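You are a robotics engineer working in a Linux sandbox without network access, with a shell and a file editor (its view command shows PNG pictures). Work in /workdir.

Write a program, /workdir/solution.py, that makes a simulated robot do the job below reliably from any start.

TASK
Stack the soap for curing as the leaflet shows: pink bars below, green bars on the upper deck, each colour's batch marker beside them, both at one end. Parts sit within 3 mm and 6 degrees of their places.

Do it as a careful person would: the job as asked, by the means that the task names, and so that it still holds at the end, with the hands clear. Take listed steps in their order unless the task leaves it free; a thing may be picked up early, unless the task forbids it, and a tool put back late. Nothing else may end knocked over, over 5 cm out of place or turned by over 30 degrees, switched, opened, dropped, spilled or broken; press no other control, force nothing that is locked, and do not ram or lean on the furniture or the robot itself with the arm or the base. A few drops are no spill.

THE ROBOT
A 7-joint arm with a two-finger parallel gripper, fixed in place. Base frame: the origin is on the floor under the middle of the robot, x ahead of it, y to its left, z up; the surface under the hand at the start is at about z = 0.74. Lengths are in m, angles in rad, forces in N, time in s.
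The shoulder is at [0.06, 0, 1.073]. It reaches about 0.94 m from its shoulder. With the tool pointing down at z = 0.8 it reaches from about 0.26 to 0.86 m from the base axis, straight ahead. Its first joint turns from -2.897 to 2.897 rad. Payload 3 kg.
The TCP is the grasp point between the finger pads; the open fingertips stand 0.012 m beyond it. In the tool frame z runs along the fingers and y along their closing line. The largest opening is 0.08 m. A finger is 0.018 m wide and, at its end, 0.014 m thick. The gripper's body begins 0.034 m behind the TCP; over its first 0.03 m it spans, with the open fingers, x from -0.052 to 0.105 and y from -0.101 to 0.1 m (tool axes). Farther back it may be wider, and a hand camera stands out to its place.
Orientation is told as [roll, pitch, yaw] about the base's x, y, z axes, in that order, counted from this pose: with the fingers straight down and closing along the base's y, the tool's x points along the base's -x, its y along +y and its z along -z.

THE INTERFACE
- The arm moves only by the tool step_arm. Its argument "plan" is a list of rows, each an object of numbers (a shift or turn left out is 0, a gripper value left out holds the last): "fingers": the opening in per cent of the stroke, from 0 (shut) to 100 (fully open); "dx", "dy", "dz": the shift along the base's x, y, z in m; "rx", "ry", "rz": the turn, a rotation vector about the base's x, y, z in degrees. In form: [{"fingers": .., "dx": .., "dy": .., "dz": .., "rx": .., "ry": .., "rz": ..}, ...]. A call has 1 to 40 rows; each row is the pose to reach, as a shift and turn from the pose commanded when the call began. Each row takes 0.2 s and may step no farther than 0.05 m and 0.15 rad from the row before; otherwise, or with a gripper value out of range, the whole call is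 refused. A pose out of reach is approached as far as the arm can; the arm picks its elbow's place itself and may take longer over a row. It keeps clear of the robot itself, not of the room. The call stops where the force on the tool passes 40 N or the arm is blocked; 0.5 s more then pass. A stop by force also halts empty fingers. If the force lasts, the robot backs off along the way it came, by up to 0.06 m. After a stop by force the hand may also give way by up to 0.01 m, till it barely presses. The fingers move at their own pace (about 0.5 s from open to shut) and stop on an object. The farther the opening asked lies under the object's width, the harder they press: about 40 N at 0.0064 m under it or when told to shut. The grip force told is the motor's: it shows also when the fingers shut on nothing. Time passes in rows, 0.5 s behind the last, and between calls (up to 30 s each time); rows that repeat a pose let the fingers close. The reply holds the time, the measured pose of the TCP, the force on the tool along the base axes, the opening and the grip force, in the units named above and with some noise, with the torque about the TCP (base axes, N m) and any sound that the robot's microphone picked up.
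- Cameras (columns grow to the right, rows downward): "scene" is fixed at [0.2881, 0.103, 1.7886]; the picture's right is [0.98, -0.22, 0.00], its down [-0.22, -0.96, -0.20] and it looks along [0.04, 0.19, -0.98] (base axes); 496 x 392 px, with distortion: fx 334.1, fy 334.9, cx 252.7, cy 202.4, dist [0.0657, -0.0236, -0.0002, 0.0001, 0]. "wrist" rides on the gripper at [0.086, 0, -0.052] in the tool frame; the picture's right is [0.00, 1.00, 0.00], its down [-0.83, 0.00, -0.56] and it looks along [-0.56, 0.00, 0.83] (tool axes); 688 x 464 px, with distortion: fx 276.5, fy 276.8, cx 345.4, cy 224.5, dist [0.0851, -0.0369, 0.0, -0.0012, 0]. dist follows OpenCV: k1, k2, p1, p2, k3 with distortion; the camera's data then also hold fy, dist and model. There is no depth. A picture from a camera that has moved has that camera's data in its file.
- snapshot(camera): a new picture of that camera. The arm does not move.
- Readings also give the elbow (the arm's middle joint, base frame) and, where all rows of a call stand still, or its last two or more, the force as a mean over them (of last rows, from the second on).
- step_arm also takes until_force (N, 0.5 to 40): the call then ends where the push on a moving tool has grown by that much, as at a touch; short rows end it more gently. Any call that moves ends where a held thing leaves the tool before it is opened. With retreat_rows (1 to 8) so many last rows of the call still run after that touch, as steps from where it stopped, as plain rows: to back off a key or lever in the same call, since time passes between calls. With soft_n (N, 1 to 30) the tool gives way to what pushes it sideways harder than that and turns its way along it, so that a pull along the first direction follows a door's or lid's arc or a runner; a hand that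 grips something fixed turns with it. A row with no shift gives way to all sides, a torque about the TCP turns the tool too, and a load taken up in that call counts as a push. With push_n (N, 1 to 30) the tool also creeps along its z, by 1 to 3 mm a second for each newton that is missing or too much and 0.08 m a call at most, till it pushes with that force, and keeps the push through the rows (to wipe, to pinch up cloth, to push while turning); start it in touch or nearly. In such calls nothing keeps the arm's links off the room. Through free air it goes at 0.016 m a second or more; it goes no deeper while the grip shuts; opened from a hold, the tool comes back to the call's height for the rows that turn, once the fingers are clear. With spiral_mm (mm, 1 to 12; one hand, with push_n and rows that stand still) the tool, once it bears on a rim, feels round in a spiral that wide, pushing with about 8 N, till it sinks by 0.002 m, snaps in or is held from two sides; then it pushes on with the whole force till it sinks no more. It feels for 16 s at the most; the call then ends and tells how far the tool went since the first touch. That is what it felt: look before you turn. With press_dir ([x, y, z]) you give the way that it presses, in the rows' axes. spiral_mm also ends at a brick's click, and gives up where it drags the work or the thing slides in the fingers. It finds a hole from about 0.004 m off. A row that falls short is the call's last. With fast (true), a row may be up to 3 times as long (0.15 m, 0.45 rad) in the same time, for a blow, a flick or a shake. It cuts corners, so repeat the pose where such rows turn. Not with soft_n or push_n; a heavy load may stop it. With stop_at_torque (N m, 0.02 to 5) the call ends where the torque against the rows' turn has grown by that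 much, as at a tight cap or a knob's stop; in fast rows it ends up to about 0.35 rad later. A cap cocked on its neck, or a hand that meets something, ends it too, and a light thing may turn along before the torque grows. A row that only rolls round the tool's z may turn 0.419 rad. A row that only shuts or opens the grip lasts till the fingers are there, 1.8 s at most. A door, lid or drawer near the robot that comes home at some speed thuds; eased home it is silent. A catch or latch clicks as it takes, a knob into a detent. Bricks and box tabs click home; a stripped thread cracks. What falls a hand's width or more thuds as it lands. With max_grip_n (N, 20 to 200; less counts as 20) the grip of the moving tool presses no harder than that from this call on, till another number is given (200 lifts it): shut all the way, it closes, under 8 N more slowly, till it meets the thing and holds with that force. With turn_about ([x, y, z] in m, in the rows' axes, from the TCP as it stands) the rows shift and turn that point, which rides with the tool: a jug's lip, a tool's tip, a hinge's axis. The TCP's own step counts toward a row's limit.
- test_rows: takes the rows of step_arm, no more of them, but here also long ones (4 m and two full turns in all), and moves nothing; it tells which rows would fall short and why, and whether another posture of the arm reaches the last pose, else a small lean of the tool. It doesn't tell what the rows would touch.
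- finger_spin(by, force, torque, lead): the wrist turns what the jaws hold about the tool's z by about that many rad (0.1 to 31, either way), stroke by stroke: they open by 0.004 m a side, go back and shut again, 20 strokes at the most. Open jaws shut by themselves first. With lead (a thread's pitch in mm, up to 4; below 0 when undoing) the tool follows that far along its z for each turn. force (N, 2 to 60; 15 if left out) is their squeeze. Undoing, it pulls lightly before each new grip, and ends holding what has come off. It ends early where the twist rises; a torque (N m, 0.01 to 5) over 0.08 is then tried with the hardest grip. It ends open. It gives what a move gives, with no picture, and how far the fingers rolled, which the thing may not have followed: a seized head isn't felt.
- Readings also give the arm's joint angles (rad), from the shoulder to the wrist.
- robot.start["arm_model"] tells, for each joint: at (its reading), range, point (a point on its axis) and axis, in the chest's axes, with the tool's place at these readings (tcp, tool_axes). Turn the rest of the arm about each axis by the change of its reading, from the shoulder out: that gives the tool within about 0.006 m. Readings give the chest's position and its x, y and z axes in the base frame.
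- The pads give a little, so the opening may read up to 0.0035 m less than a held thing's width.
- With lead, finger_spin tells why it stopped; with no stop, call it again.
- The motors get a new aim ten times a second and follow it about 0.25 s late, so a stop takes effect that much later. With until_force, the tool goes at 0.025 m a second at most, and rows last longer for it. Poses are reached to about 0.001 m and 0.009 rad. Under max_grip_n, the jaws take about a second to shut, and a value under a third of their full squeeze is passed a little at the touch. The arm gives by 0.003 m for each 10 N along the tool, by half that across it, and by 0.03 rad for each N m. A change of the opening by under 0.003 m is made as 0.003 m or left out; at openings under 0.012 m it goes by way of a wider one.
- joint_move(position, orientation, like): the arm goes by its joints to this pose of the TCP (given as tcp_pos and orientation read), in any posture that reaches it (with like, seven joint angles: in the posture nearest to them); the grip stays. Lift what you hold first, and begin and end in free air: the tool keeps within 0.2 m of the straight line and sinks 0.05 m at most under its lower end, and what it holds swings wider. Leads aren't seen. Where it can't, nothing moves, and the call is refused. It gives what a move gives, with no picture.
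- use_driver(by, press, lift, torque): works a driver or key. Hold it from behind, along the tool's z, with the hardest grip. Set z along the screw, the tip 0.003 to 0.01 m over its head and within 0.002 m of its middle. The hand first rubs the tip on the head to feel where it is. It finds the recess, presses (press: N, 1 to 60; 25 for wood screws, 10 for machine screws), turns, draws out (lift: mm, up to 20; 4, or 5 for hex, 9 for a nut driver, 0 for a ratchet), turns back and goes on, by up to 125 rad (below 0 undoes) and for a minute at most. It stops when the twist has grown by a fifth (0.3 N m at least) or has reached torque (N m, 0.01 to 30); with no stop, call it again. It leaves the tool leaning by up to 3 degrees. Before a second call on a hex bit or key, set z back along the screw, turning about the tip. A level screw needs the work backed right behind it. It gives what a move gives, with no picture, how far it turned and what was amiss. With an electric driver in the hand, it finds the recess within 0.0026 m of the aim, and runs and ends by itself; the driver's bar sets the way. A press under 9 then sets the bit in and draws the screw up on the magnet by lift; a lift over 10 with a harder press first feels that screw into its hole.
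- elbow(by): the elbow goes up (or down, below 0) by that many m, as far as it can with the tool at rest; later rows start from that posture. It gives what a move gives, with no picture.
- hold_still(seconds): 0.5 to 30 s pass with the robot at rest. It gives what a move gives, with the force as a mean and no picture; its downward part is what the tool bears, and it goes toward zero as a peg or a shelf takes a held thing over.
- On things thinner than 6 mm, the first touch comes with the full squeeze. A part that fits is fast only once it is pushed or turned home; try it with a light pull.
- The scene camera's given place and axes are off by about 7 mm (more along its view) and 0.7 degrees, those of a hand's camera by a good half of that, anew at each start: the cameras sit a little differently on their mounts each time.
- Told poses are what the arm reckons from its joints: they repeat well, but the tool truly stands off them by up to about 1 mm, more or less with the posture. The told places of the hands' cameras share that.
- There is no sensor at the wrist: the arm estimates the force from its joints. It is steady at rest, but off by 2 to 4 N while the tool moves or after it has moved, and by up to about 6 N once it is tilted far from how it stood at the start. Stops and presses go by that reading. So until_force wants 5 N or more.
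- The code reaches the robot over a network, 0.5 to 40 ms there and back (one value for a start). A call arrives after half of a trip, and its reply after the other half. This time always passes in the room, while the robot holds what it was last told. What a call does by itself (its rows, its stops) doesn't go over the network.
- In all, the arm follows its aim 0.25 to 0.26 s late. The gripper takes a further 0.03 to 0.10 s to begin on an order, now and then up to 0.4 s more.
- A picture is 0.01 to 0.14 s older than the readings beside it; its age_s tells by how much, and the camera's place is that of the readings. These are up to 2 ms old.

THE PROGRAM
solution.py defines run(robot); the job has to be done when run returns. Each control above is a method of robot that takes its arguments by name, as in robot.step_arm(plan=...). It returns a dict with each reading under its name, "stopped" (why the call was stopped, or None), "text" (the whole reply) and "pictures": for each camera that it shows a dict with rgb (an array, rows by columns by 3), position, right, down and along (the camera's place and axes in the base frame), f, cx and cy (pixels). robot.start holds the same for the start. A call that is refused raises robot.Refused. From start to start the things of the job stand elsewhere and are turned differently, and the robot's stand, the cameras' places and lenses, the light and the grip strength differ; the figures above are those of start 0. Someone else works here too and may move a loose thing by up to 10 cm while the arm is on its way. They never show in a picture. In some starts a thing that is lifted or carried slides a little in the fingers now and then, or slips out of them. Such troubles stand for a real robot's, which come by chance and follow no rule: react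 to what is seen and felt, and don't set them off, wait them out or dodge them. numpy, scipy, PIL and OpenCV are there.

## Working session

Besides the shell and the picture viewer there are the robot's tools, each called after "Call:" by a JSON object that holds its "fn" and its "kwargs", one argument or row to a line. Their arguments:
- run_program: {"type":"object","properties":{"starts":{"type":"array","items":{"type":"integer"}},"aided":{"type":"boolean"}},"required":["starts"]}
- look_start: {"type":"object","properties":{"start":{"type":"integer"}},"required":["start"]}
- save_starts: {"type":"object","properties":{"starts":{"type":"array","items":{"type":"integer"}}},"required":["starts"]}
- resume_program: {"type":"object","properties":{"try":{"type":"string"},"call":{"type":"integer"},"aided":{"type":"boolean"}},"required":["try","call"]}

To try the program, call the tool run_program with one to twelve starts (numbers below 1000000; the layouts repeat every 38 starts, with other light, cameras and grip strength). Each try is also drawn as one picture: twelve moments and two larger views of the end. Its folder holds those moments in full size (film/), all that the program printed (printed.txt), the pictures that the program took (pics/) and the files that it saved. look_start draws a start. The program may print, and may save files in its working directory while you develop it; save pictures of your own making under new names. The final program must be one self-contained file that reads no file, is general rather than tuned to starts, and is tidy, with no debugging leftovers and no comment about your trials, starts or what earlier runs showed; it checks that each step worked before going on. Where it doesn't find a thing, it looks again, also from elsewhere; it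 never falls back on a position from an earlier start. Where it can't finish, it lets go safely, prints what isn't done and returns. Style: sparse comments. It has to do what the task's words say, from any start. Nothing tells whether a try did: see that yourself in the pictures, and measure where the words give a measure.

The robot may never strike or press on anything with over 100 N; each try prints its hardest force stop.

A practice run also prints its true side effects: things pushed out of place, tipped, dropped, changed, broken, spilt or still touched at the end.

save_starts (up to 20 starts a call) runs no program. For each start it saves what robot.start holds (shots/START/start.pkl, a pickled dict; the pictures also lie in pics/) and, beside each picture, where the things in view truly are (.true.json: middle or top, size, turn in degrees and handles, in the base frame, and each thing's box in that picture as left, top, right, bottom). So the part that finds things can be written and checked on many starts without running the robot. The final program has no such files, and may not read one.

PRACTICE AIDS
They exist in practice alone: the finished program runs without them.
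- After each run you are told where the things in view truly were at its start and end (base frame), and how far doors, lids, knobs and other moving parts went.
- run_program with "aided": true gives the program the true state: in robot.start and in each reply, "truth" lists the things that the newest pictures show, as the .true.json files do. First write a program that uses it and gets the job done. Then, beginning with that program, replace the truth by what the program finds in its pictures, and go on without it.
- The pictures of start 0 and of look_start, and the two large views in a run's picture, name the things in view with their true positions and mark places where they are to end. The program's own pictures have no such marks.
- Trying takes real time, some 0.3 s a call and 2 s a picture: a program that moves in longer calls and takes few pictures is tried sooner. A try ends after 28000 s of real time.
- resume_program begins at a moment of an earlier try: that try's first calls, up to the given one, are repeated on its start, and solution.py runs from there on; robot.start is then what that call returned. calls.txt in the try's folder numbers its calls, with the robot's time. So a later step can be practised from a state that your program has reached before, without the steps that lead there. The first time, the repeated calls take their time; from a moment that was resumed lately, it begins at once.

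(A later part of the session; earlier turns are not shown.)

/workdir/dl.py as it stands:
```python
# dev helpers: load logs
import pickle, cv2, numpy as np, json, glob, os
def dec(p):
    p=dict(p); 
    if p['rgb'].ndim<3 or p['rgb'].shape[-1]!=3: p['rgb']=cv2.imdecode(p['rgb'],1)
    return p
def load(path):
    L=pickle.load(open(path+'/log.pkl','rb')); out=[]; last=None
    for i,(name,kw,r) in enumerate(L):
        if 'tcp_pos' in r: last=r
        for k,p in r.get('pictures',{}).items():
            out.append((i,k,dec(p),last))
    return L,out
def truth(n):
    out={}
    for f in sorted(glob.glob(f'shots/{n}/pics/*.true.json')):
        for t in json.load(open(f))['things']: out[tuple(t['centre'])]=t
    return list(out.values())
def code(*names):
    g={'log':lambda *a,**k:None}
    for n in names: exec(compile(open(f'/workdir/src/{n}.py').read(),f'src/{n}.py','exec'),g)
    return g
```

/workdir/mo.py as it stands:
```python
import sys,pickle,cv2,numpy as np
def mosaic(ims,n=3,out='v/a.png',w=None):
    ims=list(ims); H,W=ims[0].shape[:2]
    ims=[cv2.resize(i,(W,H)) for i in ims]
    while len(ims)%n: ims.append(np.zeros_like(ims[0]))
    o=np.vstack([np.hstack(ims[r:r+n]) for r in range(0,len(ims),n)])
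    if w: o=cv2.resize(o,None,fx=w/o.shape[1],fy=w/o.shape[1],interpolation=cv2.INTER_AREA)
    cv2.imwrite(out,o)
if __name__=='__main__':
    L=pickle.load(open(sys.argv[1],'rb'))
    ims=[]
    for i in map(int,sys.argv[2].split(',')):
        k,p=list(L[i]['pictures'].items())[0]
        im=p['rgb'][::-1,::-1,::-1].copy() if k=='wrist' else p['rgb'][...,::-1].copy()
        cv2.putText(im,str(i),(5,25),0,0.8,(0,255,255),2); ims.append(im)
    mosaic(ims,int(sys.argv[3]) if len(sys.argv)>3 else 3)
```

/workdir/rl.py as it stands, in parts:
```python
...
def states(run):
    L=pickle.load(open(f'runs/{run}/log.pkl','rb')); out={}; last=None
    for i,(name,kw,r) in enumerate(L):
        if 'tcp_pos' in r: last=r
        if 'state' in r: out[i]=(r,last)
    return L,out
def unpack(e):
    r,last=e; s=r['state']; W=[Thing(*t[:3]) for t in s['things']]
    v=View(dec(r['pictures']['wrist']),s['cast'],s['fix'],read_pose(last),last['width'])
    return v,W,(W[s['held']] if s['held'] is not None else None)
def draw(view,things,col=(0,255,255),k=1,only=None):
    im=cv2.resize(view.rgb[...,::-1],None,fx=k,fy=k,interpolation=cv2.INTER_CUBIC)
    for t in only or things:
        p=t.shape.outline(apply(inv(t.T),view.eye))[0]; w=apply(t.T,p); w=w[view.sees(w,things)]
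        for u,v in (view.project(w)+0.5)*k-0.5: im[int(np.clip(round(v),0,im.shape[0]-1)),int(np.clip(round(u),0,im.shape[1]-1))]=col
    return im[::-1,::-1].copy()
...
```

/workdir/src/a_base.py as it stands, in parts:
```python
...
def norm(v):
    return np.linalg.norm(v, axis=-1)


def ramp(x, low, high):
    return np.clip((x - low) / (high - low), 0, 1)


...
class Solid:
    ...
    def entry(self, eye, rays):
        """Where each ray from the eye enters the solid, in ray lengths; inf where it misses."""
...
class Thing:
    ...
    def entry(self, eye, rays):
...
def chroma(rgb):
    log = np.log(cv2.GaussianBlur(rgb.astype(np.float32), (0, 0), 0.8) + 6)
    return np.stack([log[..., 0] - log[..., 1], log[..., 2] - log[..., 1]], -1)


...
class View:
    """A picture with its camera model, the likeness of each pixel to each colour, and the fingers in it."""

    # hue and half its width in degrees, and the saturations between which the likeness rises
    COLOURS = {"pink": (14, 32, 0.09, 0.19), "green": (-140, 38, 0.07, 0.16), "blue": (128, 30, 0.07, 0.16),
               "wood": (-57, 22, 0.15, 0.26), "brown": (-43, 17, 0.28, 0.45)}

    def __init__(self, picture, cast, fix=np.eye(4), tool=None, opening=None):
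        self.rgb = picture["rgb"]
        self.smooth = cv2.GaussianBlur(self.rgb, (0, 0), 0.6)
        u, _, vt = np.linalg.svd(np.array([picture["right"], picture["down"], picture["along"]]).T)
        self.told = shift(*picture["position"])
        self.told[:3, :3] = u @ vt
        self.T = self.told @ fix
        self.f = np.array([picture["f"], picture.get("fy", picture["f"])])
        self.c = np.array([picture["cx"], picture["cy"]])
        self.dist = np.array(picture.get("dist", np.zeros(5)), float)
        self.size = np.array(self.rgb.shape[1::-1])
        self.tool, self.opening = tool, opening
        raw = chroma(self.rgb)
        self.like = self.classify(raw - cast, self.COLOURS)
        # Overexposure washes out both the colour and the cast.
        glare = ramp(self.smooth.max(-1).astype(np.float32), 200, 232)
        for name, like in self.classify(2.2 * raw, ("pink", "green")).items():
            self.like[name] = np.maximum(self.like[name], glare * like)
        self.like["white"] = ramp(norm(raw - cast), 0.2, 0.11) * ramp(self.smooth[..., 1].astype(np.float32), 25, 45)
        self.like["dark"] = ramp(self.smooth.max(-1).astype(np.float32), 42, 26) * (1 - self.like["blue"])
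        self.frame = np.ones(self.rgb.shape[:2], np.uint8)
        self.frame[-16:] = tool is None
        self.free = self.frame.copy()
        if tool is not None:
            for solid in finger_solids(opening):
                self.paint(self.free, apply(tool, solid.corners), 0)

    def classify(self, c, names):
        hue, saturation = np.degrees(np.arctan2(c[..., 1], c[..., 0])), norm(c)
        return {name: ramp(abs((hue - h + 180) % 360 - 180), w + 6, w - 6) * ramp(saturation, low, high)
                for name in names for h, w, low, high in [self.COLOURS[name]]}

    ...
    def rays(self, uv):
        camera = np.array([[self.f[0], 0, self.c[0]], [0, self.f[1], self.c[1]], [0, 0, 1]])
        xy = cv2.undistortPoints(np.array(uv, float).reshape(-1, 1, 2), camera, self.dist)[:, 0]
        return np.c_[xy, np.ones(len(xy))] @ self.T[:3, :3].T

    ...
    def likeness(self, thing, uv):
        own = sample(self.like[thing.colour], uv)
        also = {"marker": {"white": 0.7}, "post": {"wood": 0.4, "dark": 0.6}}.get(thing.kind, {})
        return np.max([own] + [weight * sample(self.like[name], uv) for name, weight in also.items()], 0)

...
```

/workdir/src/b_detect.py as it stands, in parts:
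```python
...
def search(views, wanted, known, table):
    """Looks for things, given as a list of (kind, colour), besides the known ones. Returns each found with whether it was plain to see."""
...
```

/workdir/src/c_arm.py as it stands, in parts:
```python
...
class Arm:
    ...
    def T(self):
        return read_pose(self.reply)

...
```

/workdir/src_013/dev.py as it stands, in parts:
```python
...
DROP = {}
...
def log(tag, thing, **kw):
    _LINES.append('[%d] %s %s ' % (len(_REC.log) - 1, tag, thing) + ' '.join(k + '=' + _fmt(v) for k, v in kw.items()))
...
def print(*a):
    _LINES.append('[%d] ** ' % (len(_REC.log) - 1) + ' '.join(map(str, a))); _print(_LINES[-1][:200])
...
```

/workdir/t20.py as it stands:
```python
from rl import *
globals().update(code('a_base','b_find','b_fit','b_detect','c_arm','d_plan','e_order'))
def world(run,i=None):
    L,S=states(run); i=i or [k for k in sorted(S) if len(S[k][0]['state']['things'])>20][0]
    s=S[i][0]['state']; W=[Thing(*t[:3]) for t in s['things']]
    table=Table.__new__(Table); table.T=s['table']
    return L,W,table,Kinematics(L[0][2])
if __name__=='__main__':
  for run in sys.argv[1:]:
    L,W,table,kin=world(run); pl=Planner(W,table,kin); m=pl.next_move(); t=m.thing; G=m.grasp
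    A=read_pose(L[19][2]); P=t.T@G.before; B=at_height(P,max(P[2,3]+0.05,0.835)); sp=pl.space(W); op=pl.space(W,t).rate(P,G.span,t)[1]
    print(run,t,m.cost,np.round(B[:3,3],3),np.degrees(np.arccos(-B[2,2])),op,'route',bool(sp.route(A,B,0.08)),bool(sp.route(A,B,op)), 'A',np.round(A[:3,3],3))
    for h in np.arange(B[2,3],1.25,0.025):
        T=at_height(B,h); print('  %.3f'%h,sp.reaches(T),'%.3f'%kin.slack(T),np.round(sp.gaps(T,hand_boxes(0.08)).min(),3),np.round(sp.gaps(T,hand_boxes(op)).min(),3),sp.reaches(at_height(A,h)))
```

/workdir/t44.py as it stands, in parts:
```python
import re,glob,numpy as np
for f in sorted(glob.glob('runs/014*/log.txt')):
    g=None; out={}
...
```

Call:
{"fn": "run_program", "kwargs": {
  "starts": [38,39,41,45,48,52]
}}

```text
start 38: the program ran to its end; ended at 461 s after 210 calls; force stops 0; side effects: none; picture: runs/015_start38/film.png
truly, at the start (base frame, m): rack base middle [0.413, 0.42, 0.754], turned -45.0 degrees; upper deck middle [0.31, 0.322, 0.749], turned -41.0 degrees; rack post middle [0.295, 0.623, 0.804], turned 45.0 degrees; rack post middle [0.261, 0.657, 0.804], turned 45.0 degrees; rack post middle [0.616, 0.302, 0.804], turned 45.0 degrees; rack post middle [0.65, 0.268, 0.804], turned 45.0 degrees; pink soap bar middle [0.132, 0.448, 0.773], turned -132.0 degrees; pink soap bar middle [0.052, 0.541, 0.773], turned 48.0 degrees; pink soap bar middle [0.458, 0.086, 0.773], turned -134.0 degrees; pink soap bar middle [0.178, 0.574, 0.773], turned 41.0 degrees; pink soap bar middle [0.516, 0.221, 0.773], turned 32.0 degrees; pink soap bar middle [0.608, 0.125, 0.773], turned 34.0 degrees; pink batch marker middle [0.214, 0.64, 0.748], turned 0.0 degrees; green soap bar middle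 [0.086, 0.487, 0.773], turned 42.0 degrees; green soap bar middle [0.416, 0.113, 0.773], turned 41.0 degrees; green soap bar middle [0.527, 0.044, 0.773], turned 92.0 degrees
truly, at the end (base frame, m): rack base middle [0.413, 0.42, 0.754], turned -45.0 degrees; upper deck middle [0.31, 0.322, 0.749], turned -41.0 degrees; rack post middle [0.49, 0.503, 0.749], turned 43.0 degrees; rack post middle [0.33, 0.559, 0.816], turned 37.0 degrees; rack post middle [0.47, 0.458, 0.749], turned -135.0 degrees; pink soap bar middle [0.132, 0.448, 0.773], turned -132.0 degrees; pink soap bar middle [0.052, 0.541, 0.773], turned 48.0 degrees; pink soap bar middle [0.178, 0.574, 0.773], turned 41.0 degrees; pink soap bar middle [0.608, 0.125, 0.773], turned 34.0 degrees; pink batch marker middle [0.214, 0.64, 0.748], turned 0.0 degrees; green soap bar middle [0.086, 0.487, 0.773], turned 42.0 degrees; green soap bar middle [0.527, 0.044, 0.773], turned 92.0 degrees; green soap bar middle [0.212, 0.53, 0.773], turned -132.0 degrees; green soap bar middle [0.138, 0.617, 0.773], turned 32.0 degrees; curing leaflet middle [0.569, 0.572, 0.873], turned -47.0 degrees
[210] ** Not finished: can't find the post.
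211 calls, 90 pictures, 649 s, cpu 117 s

start 39: the program ran to its end; ended at 555 s after 241 calls; force stops 0; side effects: none; picture: runs/015_start39/film.png
truly, at the start (base frame, m): rack base middle [0.493, 0.373, 0.754], turned -50.0 degrees; upper deck middle [0.383, 0.249, 0.749], turned -42.0 degrees; rack post middle [0.366, 0.552, 0.804], turned 45.0 degrees; rack post middle [0.332, 0.586, 0.804], turned 45.0 degrees; rack post middle [0.687, 0.231, 0.804], turned 45.0 degrees; rack post middle [0.721, 0.197, 0.804], turned 45.0 degrees; pink soap bar middle [0.181, 0.359, 0.773], turned -136.0 degrees; pink soap bar middle [0.117, 0.481, 0.773], turned 47.0 degrees; pink soap bar middle [0.543, 0.02, 0.773], turned 47.0 degrees; pink soap bar middle [0.247, 0.503, 0.773], turned 47.0 degrees; pink soap bar middle [0.616, 0.172, 0.773], turned 46.0 degrees; pink soap bar middle [0.685, 0.051, 0.773], turned 38.0 degrees; pink batch marker middle [0.37, 0.671, 0.765], turned -16.0 degrees; green soap bar middle [0.138, 0.407, 0.773], turned 49.0 degrees; green soap bar middle [0.492, 0.059, 0.773], turned 44.0 degrees; green soap bar middle [0.59, -0.031, 0.773], turned 26.0 degrees
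truly, at the end (base frame, m): rack base middle [0.493, 0.373, 0.754], turned -50.0 degrees; upper deck middle [0.383, 0.249, 0.749], turned -42.0 degrees; rack post middle [0.348, 0.47, 0.777], turned -155.0 degrees; rack post middle [0.337, 0.522, 0.794], turned 3.0 degrees; rack post middle [0.454, 0.529, 0.749], turned 39.0 degrees; rack post middle [0.634, 0.224, 0.765], turned -162.0 degrees; pink soap bar middle [0.181, 0.359, 0.773], turned -136.0 degrees; pink soap bar middle [0.117, 0.481, 0.773], turned 47.0 degrees; pink soap bar middle [0.543, 0.02, 0.773], turned 47.0 degrees; pink soap bar middle [0.247, 0.503, 0.773], turned 47.0 degrees; pink soap bar middle [0.616, 0.172, 0.773], turned 46.0 degrees; pink soap bar middle [0.685, 0.051, 0.773], turned 38.0 degrees; pink batch marker middle [0.375, 0.603, 0.765], turned -97.0 degrees; green soap bar middle [0.138, 0.407, 0.773], turned 49.0 degrees; green soap bar middle [0.492, 0.059, 0.773], turned 44.0 degrees; green soap bar middle [0.59, -0.031, 0.773], turned 26.0 degrees
[241] ** The stack is complete.
242 calls, 102 pictures, 767 s, cpu 159 s

start 41: the program ran to its end; ended at 398 s after 190 calls; force stops 0; side effects: none; picture: runs/015_start41/film.png
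truly, at the start (base frame, m): rack base middle [0.492, 0.443, 0.754], turned -45.0 degrees; upper deck middle [0.398, 0.318, 0.749], turned -44.0 degrees; rack post middle [0.401, 0.658, 0.804], turned 45.0 degrees; rack post middle [0.367, 0.692, 0.804], turned 45.0 degrees; rack post middle [0.722, 0.337, 0.804], turned 45.0 degrees; rack post middle [0.756, 0.303, 0.804], turned 45.0 degrees; pink soap bar middle [0.231, 0.458, 0.773], turned 49.0 degrees; pink soap bar middle [0.148, 0.564, 0.773], turned 13.0 degrees; pink soap bar middle [0.585, 0.135, 0.773], turned 36.0 degrees; pink soap bar middle [0.286, 0.599, 0.773], turned 45.0 degrees; pink soap bar middle [0.66, 0.282, 0.773], turned 41.0 degrees; pink soap bar middle [0.721, 0.168, 0.773], turned 47.0 degrees; pink batch marker middle [0.438, 0.773, 0.765], turned -67.0 degrees; green soap bar middle [0.179, 0.497, 0.773], turned 47.0 degrees; green soap bar middle [0.552, 0.172, 0.773], turned 46.0 degrees; green soap bar middle [0.624, 0.09, 0.773], turned 59.0 degrees
truly, at the end (base frame, m): rack base middle [0.492, 0.443, 0.754], turned -45.0 degrees; upper deck middle [0.398, 0.318, 0.749], turned -44.0 degrees; rack post middle [0.533, 0.515, 0.749], turned 32.0 degrees; rack post middle [0.373, 0.518, 0.777], turned -29.0 degrees; rack post middle [0.71, 0.341, 0.765], turned 40.0 degrees; rack post middle [0.492, 0.64, 0.749], turned 50.0 degrees; pink soap bar middle [0.231, 0.458, 0.773], turned 49.0 degrees; pink soap bar middle [0.148, 0.564, 0.773], turned 13.0 degrees; pink soap bar middle [0.585, 0.135, 0.773], turned 36.0 degrees; pink soap bar middle [0.286, 0.599, 0.773], turned 45.0 degrees; pink soap bar middle [0.66, 0.282, 0.773], turned 41.0 degrees; pink soap bar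 middle [0.721, 0.168, 0.773], turned 47.0 degrees; pink batch marker middle [0.609, 0.497, 0.748], turned -43.0 degrees; green soap bar middle [0.179, 0.497, 0.773], turned 47.0 degrees; green soap bar middle [0.624, 0.09, 0.773], turned 59.0 degrees; green soap bar middle [0.331, 0.567, 0.773], turned 42.0 degrees
[190] ** Not finished: can't find the post.
191 calls, 81 pictures, 576 s, cpu 107 s

start 45: the program ran to its end; ended at 311 s after 153 calls; force stops 0; side effects: none; picture: runs/015_start45/film.png
truly, at the start (base frame, m): rack base middle [0.462, 0.459, 0.754], turned -55.0 degrees; upper deck middle [0.327, 0.346, 0.749], turned -43.0 degrees; rack post middle [0.33, 0.658, 0.804], turned 45.0 degrees; rack post middle [0.296, 0.692, 0.804], turned 45.0 degrees; rack post middle [0.651, 0.337, 0.804], turned 45.0 degrees; rack post middle [0.685, 0.303, 0.804], turned 45.0 degrees; pink soap bar middle [0.175, 0.498, 0.773], turned 39.0 degrees; pink soap bar middle [0.083, 0.567, 0.773], turned 36.0 degrees; pink soap bar middle [0.512, 0.16, 0.773], turned 47.0 degrees; pink soap bar middle [0.223, 0.615, 0.773], turned 41.0 degrees; pink soap bar middle [0.566, 0.264, 0.773], turned 49.0 degrees; pink soap bar middle [0.651, 0.176, 0.773], turned 22.0 degrees; pink batch marker middle [0.295, 0.791, 0.765], turned -63.0 degrees; green soap bar middle [0.12, 0.52, 0.773], turned 41.0 degrees; green soap bar middle [0.461, 0.191, 0.773], turned 47.0 degrees; green soap bar middle [0.546, 0.063, 0.773], turned 169.0 degrees
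truly, at the end (base frame, m): rack base middle [0.462, 0.459, 0.754], turned -55.0 degrees; upper deck middle [0.327, 0.346, 0.749], turned -43.0 degrees; rack post middle [0.506, 0.517, 0.749], turned 28.0 degrees; rack post middle [0.398, 0.579, 0.813], turned 23.0 degrees; rack post middle [0.59, 0.326, 0.749], turned -53.0 degrees; rack post middle [0.562, 0.487, 0.749], turned -144.0 degrees; pink soap bar middle [0.175, 0.498, 0.773], turned 39.0 degrees; pink soap bar middle [0.083, 0.567, 0.773], turned 36.0 degrees; pink soap bar middle [0.512, 0.16, 0.773], turned 47.0 degrees; pink soap bar middle [0.223, 0.615, 0.773], turned 41.0 degrees; pink soap bar middle [0.566, 0.264, 0.773], turned 48.0 degrees; pink soap bar middle [0.651, 0.176, 0.773], turned 22.0 degrees; pink batch marker middle [0.345, 0.653, 0.781], turned -126.0 degrees; green soap bar middle [0.12, 0.52, 0.773], turned 41.0 degrees; green soap bar middle [0.461, 0.191, 0.773], turned 47.0 degrees; green soap bar middle [0.546, 0.063, 0.773], turned 169.0 degrees
[153] ** The stack is complete.
154 calls, 66 pictures, 503 s, cpu 92 s

start 48: the program ran to its end; ended at 305 s after 152 calls; force stops 0; side effects: none; picture: runs/015_start48/film.png
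truly, at the start (base frame, m): rack base middle [0.721, -0.091, 0.754], turned -95.0 degrees; upper deck middle [0.532, -0.1, 0.749], turned -104.0 degrees; rack post middle [0.749, 0.132, 0.804], turned 0.0 degrees; rack post middle [0.749, 0.18, 0.804], turned 0.0 degrees; rack post middle [0.749, -0.322, 0.804], turned 0.0 degrees; rack post middle [0.749, -0.37, 0.804], turned 0.0 degrees; pink soap bar middle [0.523, 0.119, 0.773], turned -6.0 degrees; pink soap bar middle [0.527, 0.254, 0.773], turned 3.0 degrees; pink soap bar middle [0.491, -0.374, 0.773], turned 1.0 degrees; pink soap bar middle [0.656, 0.18, 0.773], turned 13.0 degrees; pink soap bar middle [0.636, -0.314, 0.773], turned -5.0 degrees; pink soap bar middle [0.637, -0.436, 0.773], turned 149.0 degrees; pink batch marker middle [0.906, 0.259, 0.765], turned -151.0 degrees; green soap bar middle [0.502, 0.178, 0.773], turned 5.0 degrees; green soap bar middle [0.483, -0.316, 0.773], turned 1.0 degrees; green soap bar middle [0.52, -0.435, 0.773], turned 3.0 degrees
truly, at the end (base frame, m): rack base middle [0.721, -0.091, 0.754], turned -95.0 degrees; upper deck middle [0.532, -0.1, 0.749], turned -104.0 degrees; rack post middle [0.65, -0.003, 0.772], turned -141.0 degrees; rack post middle [0.746, 0.098, 0.749], turned 87.0 degrees; rack post middle [0.781, -0.251, 0.754], turned -12.0 degrees; rack post middle [0.752, -0.027, 0.777], turned -24.0 degrees; pink soap bar middle [0.523, 0.119, 0.773], turned -6.0 degrees; pink soap bar middle [0.527, 0.254, 0.773], turned 3.0 degrees; pink soap bar middle [0.491, -0.374, 0.773], turned 1.0 degrees; pink soap bar middle [0.656, 0.18, 0.773], turned 13.0 degrees; pink soap bar middle [0.636, -0.314, 0.773], turned -5.0 degrees; pink soap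 bar middle [0.637, -0.436, 0.773], turned 149.0 degrees; pink batch marker middle [0.75, 0.071, 0.776], turned 145.0 degrees; green soap bar middle [0.502, 0.178, 0.773], turned 5.0 degrees; green soap bar middle [0.483, -0.316, 0.773], turned 1.0 degrees; green soap bar middle [0.52, -0.435, 0.773], turned 3.0 degrees
[152] ** The stack is complete.
153 calls, 65 pictures, 480 s, cpu 71 s

start 52: the program ran to its end; ended at 279 s after 138 calls; force stops 0; side effects: none; picture: runs/015_start52/film.png
truly, at the start (base frame, m): rack base middle [0.52, 0.31, 0.754], turned -52.0 degrees; upper deck middle [0.382, 0.194, 0.749], turned 130.0 degrees; rack post middle [0.401, 0.517, 0.804], turned 45.0 degrees; rack post middle [0.367, 0.551, 0.804], turned 45.0 degrees; rack post middle [0.722, 0.196, 0.804], turned 45.0 degrees; rack post middle [0.756, 0.162, 0.804], turned 45.0 degrees; pink soap bar middle [0.224, 0.337, 0.773], turned 48.0 degrees; pink soap bar middle [0.154, 0.449, 0.773], turned 62.0 degrees; pink soap bar middle [0.585, -0.008, 0.773], turned -148.0 degrees; pink soap bar middle [0.281, 0.479, 0.773], turned 45.0 degrees; pink soap bar middle [0.65, 0.138, 0.773], turned 37.0 degrees; pink soap bar middle [0.741, 0.042, 0.773], turned 152.0 degrees; pink batch marker middle [0.448, 0.669, 0.765], turned -113.0 degrees; green soap bar middle [0.209, 0.395, 0.773], turned 54.0 degrees; green soap bar middle [0.532, 0.024, 0.773], turned 51.0 degrees; green soap bar middle [0.632, -0.051, 0.773], turned 44.0 degrees
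truly, at the end (base frame, m): rack base middle [0.52, 0.31, 0.754], turned -52.0 degrees; upper deck middle [0.382, 0.194, 0.749], turned 130.0 degrees; rack post middle [0.401, 0.517, 0.804], turned 46.0 degrees; rack post middle [0.399, 0.456, 0.749], turned 129.0 degrees; rack post middle [0.484, 0.493, 0.749], turned -115.0 degrees; rack post middle [0.671, 0.24, 0.755], turned 48.0 degrees; pink soap bar middle [0.224, 0.337, 0.773], turned 48.0 degrees; pink soap bar middle [0.154, 0.449, 0.773], turned 62.0 degrees; pink soap bar middle [0.585, -0.008, 0.773], turned -148.0 degrees; pink soap bar middle [0.281, 0.479, 0.773], turned 45.0 degrees; pink soap bar middle [0.65, 0.138, 0.773], turned 37.0 degrees; pink soap bar middle [0.741, 0.042, 0.773], turned 152.0 degrees; pink batch marker middle [0.472, 0.654, 0.748], turned -81.0 degrees; green soap bar middle [0.209, 0.395, 0.773], turned 54.0 degrees; green soap bar middle [0.532, 0.024, 0.773], turned 51.0 degrees; green soap bar middle [0.632, -0.051, 0.773], turned 44.0 degrees
[52] ** something new is in the way
[138] ** The stack is complete.
139 calls, 58 pictures, 397 s, cpu 58 s
```

```bash
cd /workdir; for r in runs/015*; do echo $r; grep "DROP\|REST" $r/log.txt | cut -d' ' -f2- | sed 's/\.[0-9]\([ )]\)/\1/;s/\.[0-9]\([ )]\)/\1/;s/\.[0-9]\([ )]\)/\1/' | tr '\n' ';' | sed 's/DROP/D/g; s/REST/R/g; s/ at=//g; s/marker/m/g'; echo; done; python - <<'E'
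from rl import *
from mo import mosaic
ims=[]
for run,ks in (('015_start38',(3,5)),('015_start41',(3,5))):
    L,S=states(run); K=sorted(S)
    # the last survey's pictures
    for i in K[-12:]:
        v,W,h=unpack(S[i]); im=draw(v,unpack(S[K[-1]])[1]); cv2.putText(im,run[-2:]+' '+str(i),(5,25),0,0.8,(0,255,255),2); ims.append(cv2.resize(im,None,fx=0.55,fy=0.55,interpolation=cv2.INTER_AREA))
mosaic(ims,4)
E
```

```text
runs/015_start38
D post k=9 of=12(-156 6 120);D post k=8 of=20(-13 54 90);D post k=13 of=26(46 43 112);D post k=3 of=10(186 -22 118);D green m k=14 of=21(201 0 76);R pink m(-294 -19 8) z=(-1.0 0.0 -0.1);R post(14 33 9) z=(-1.0 0.0 0.0);R post(-3 79 9) z=(-1.0 0.0 0.0);R green m(188 -32 31) z=(-0.0 0.8 -0.5);R post(207 -47 9) z=(-1.0 0.0 0.0);
runs/015_start39
D post k=17 of=23(-136 53 118);D post k=3 of=10(198 24 107);D post k=5 of=10(-170 -38 120);D post k=7 of=25(-204 29 116);D pink m k=14 of=35(-241 45 72);D green m k=8 of=27(254 51 88);R pink m(-256 65 25) z=(0.0 0.0 1.0);R post(-147 69 9) z=(-1.0 0.0 0.0);R post(189 -17 27) z=(-0.9 -0.0 -0.3);R post(-62 -48 9) z=(-1.0 0.0 0.0);R green m(204 70 20) z=(0.1 0.6 0.8);R post(-225 -18 54) z=(-0.8 -0.0 -0.6);
runs/015_start41
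D post k=17 of=26(-101 37 91);D post k=3 of=9(163 4 117);D post k=10 of=16(-152 -74 118);D post k=7 of=21(-28 31 90);D pink m k=14 of=27(46 36 59);D green m k=6 of=17(241 68 89);R green m(271 98 25) z=(0.0 0.0 1.0);R post(-31 19 9) z=(-1.0 0.0 0.0);R post(-149 78 9) z=(-1.0 0.0 0.0);R post(221 23 24) z=(-1.0 -0.0 0.0);R pink m(34 61 8) z=(-1.0 0.0 -0.1);
runs/015_start45
D post k=9 of=12(-137 44 120);D post k=8 of=22(-19 72 90);D post k=13 of=27(91 54 119);D post k=3 of=10(169 -31 117);D pink m k=14 of=31(-181 24 79);D green m k=5 of=14(227 13 70);R post(0 50 9) z=(-1.0 0.0 0.0);R post(60 69 9) z=(-1.0 0.0 0.0);R post(194 -25 9) z=(-1.0 0.0 0.0);R post(13 16 9) z=(-1.0 0.0 0.0);R green m(232 4 22) z=(-0.8 -0.5 -0.3);R pink m(-209 32 41) z=(0.0 -0.0 1.0);
runs/015_start48
D post k=17 of=25(-68 42 119);D post k=3 of=9(180 25 118);D post k=11 of=18(-163 26 118);D post k=7 of=24(-83 -54 118);D pink m k=14 of=29(-140 23 84);D green m k=7 of=18(257 25 71);R green m(322 97 8) z=(-1.0 0.0 -0.1);R post(-193 21 9) z=(-1.0 0.0 0.0);R post(159 58 9) z=(-1.0 0.0 0.0);R post(-99 43 9) z=(-1.0 0.0 0.0);R post(42 -46 9) z=(-1.0 0.0 0.0);R pink m(-167 26 36) z=(1.0 -0.0 -0.1);
runs/015_start52
D post k=17 of=21(-146 21 120);D post k=4 of=11(200 18 117);D post k=11 of=18(-153 -2 118);D pink m k=7 of=36(-313 95 92);D green m k=10 of=15(161 -56 85);R post(-225 25 63) z=(0.0 0.0 1.0);R post(-149 67 9) z=(-1.0 0.0 0.0);R post(-183 -18 9) z=(-1.0 0.0 0.0);R pink m(-272 172 8) z=(-1.0 0.0 -0.1);R post(163 20 9) z=(-1.0 0.0 0.0);R green m(127 -20 33) z=(1.0 -0.0 -0.0);
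```

View /workdir/v/a.png

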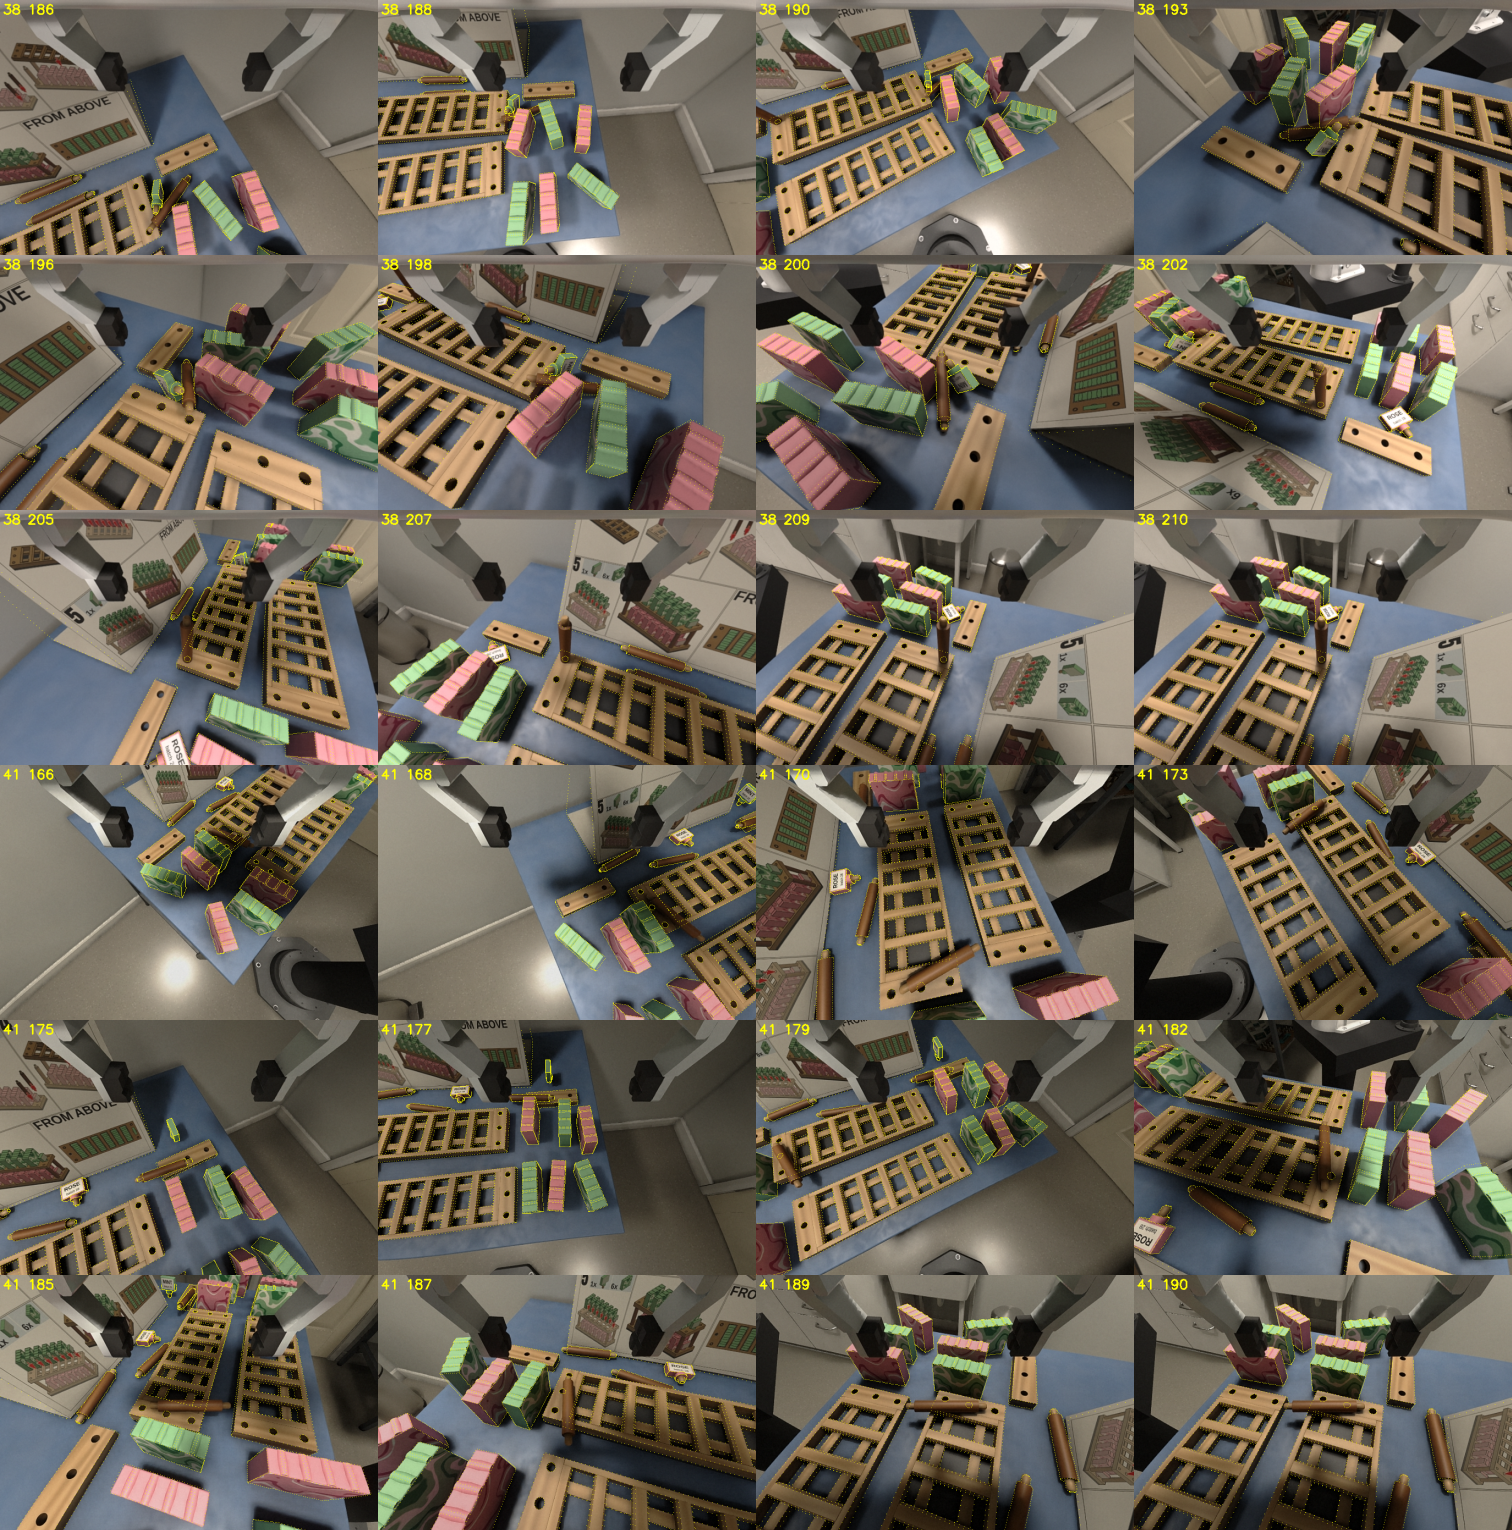

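```bash
cd /workdir; cat > t48.py <<'E'
from rl import *
from mo import mosaic
import glob
tiles=[]
for run in sorted(glob.glob('runs/014*')+glob.glob('runs/015*'))[:12]:
    run=run[5:]; L,S=states(run); K=sorted(S); k0=[k for k in K if len(S[k][0]['state']['things'])>20][0]
    _,W,_=unpack(S[k0]); A={'post':[],'wood':[]}
    for i in K[1:9]:
        S[i][0]['state']['fix']=S[k0][0]['state']['fix']; v,_,_=unpack(S[i]); c=chroma(v.rgb)-S[i][0]['state']['cast']
        uv=np.argwhere(v.free[::2,::2]>0)[:,::-1]*2; rays=v.rays(uv); E=np.array([t.entry(v.eye,rays) for t in W]); who=np.where(np.isfinite(E.min(0)),E.argmin(0),-1)
        for name,kinds in (('post',('post',)),('wood',('base','deck','holder'))):
            m=np.zeros((232,344),np.uint8); sel=np.isin(who,[k for k,t in enumerate(W) if t.kind in kinds]); m[uv[sel,1]//2,uv[sel,0]//2]=1
            y,x=np.nonzero(cv2.erode(m,np.ones((3,3)))); A[name].append(np.c_[c[2*y,2*x],v.smooth[2*y,2*x,0]])
    im=np.full((300,380,3),255,np.uint8)
    for name,col in (('wood',(255,120,0)),('post',(0,0,255))):
        a=np.vstack(A[name]); a=a[np.random.default_rng(0).permutation(len(a))[:2500]]
        im[np.clip((-a[:,1]*300).astype(int)+20,0,299),np.clip((a[:,0]*400).astype(int)+20,0,379)]=col
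    for g in np.arange(0,0.9,0.2): im[::4,int(20+g*400)]=0; im[int(20+g*300),::4]=0
    cv2.putText(im,run[-2:],(330,290),0,0.7,(0,0,0),1); tiles.append(im)
mosaic(tiles,4)
E
python t48.py
```

```text
(no output)
```

View /workdir/v/a.png

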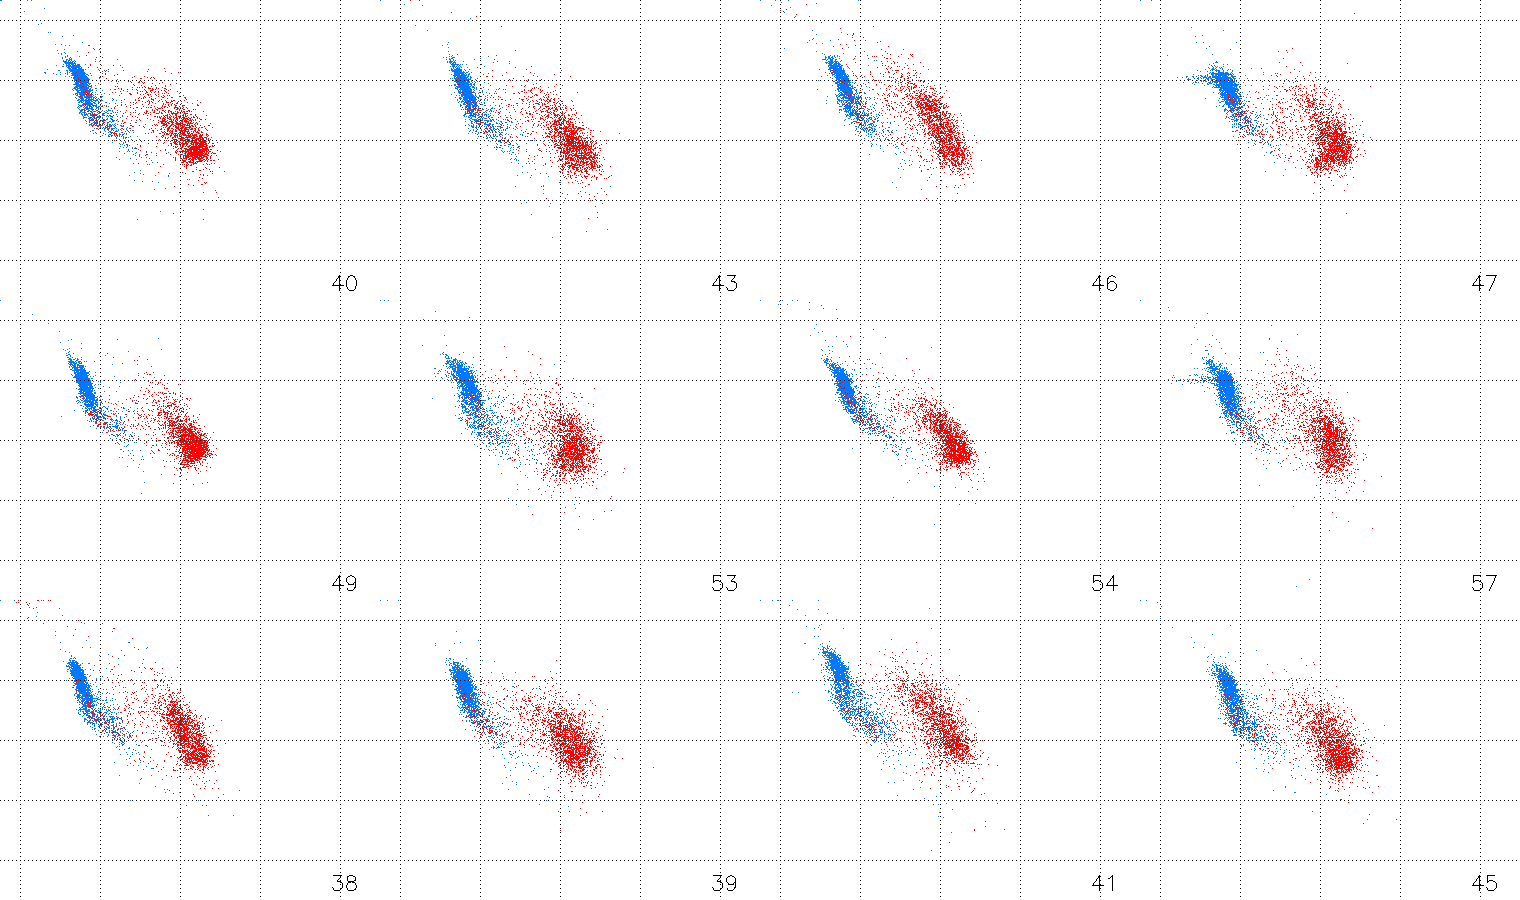

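```bash
cd /workdir; python - <<'E'
p='src/a_base.py'; s=open(p).read()
s=s.replace('''"brown": (-43, 17, 0.28, 0.45)}''','''"brown": (-43, 19, 0.24, 0.36)}''')
s=s.replace('''        self.like = self.classify(raw - cast, self.COLOURS)
''','''        self.like = self.classify(raw - cast, self.COLOURS)
        self.like["brown"] *= ramp((raw - cast) @ np.float32([1, 0.55]), 0.08, 0.14)
''')
s=s.replace('''"post": {"wood": 0.4, "dark": 0.6}}''','''"post": {"wood": 0.3, "dark": 0.5}}''')
open(p,'w').write(s)
E
cat > t49.py <<'E'
# replay the search for the dropped things on the first closing survey of a drop experiment
from t20 import *
import re
TR={'38':[(490,503,749),(330,559,816),(470,458,749)],'39':[(348,470,777),(337,522,794),(454,529,749),(634,224,765)],'41':[(533,515,749),(373,518,777),(710,341,765),(492,640,749)],
'45':[(506,517,749),(398,579,813),(590,326,749),(562,487,749)],'48':[(650,-3,772),(746,98,749),(781,-251,754),(752,-27,777)],'52':[(399,456,749),(484,493,749),(671,240,755)]}
for n in sys.argv[1:]:
    run='015_start'+n; L,S=states(run); txt=open(f'runs/{run}/log.txt').read()
    last=int(re.findall(r'\[(\d+)\] DROP',txt)[-1]); K=[k for k in sorted(S) if k>last][3:11]
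    views=[unpack(S[k])[0] for k in K]; _,W,table,kin=world(run,K[0])
    lost=list((Counter({('post','brown'):4,('marker','pink'):1,('marker','green'):1})-Counter(t.sort for t in W)).elements())
    t0=time.time(); F=search(views,lost,W,table)
    print(n,len(F),'of',len(lost),'%.0fs'%(time.time()-t0),'; '.join(f'{t} {np.round(1000*t.centre).astype(int)} z{np.round(t.T[2,:3],1)}'+(' err %.0f'%norm(np.array(TR[n])-1000*t.centre).min() if t.kind=='post' else '') for t in F),flush=True)
E
export OMP_NUM_THREADS=1 OPENBLAS_NUM_THREADS=1; python t49.py 38 39 41 & python t49.py 45 48 52; wait
```

```text
38 5 of 5 23s post [468 457 749] z[-1.  0.  0.] err 2; post [489 502 749] z[-1.  0.  0.] err 1; post [552 265 749] z[-1.  0.  0.] err 209; post [329 559 815] z[-0. -0. -1.] err 1; green marker [545 288 772] z[ 0.  -0.8 -0.5]
39 6 of 6 30s pink marker [375 604 766] z[0. 0. 1.]; post [455 529 749] z[-1.  0.  0.] err 1; post [335 521 796] z[-0.8  0.   0.7] err 4; green marker [705 267 758] z[-0.3  0.5  0.8]; post [624 230 769] z[-1.  -0.   0.1] err 13; post [342 483 777] z[-1.   0.   0.1] err 14
45 6 of 6 54s post [505 516 749] z[-1.  0.  0.] err 2; post [560 487 749] z[-1.  0.  0.] err 2; post [588 325 749] z[-1.  0.  0.] err 2; post [399 583 803] z[-0.6 -0.   0.8] err 11; green marker [636 319 763] z[ 0.8  0.4 -0.3]; pink marker [344 652 782] z[0. 0. 1.]
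41 5 of 6 28s green marker [802 353 766] z[0. 0. 1.]; post [533 515 749] z[-1.  0.  0.] err 0; post [493 640 749] z[-1.  0.  0.] err 1; post [714 335 765] z[-1. -0.  0.] err 7; pink marker [609 496 748] z[ 1.   0.  -0.1]
48 6 of 6 31s green marker [ 815 -420  748] z[-1.   0.  -0.1]; post [ 784 -253  749] z[-1.  0.  0.] err 6; post [747  97 749] z[-1.  0.  0.] err 2; post [756 -22 777] z[-1. -0.  0.] err 6; pink marker [752  71 775] z[ 1.   0.  -0.1]; post [642 -10 770] z[-1.  -0.  -0.2] err 11
52 5 of 5 20s post [484 493 749] z[-1.  0.  0.] err 0; pink marker [472 654 748] z[-1.   0.  -0.1]; post [673 242 749] z[-1.  0.  0.] err 7; post [411 466 749] z[-1.  0.  0.] err 15; green marker [617 236 774] z[-1.  0. -0.]
```

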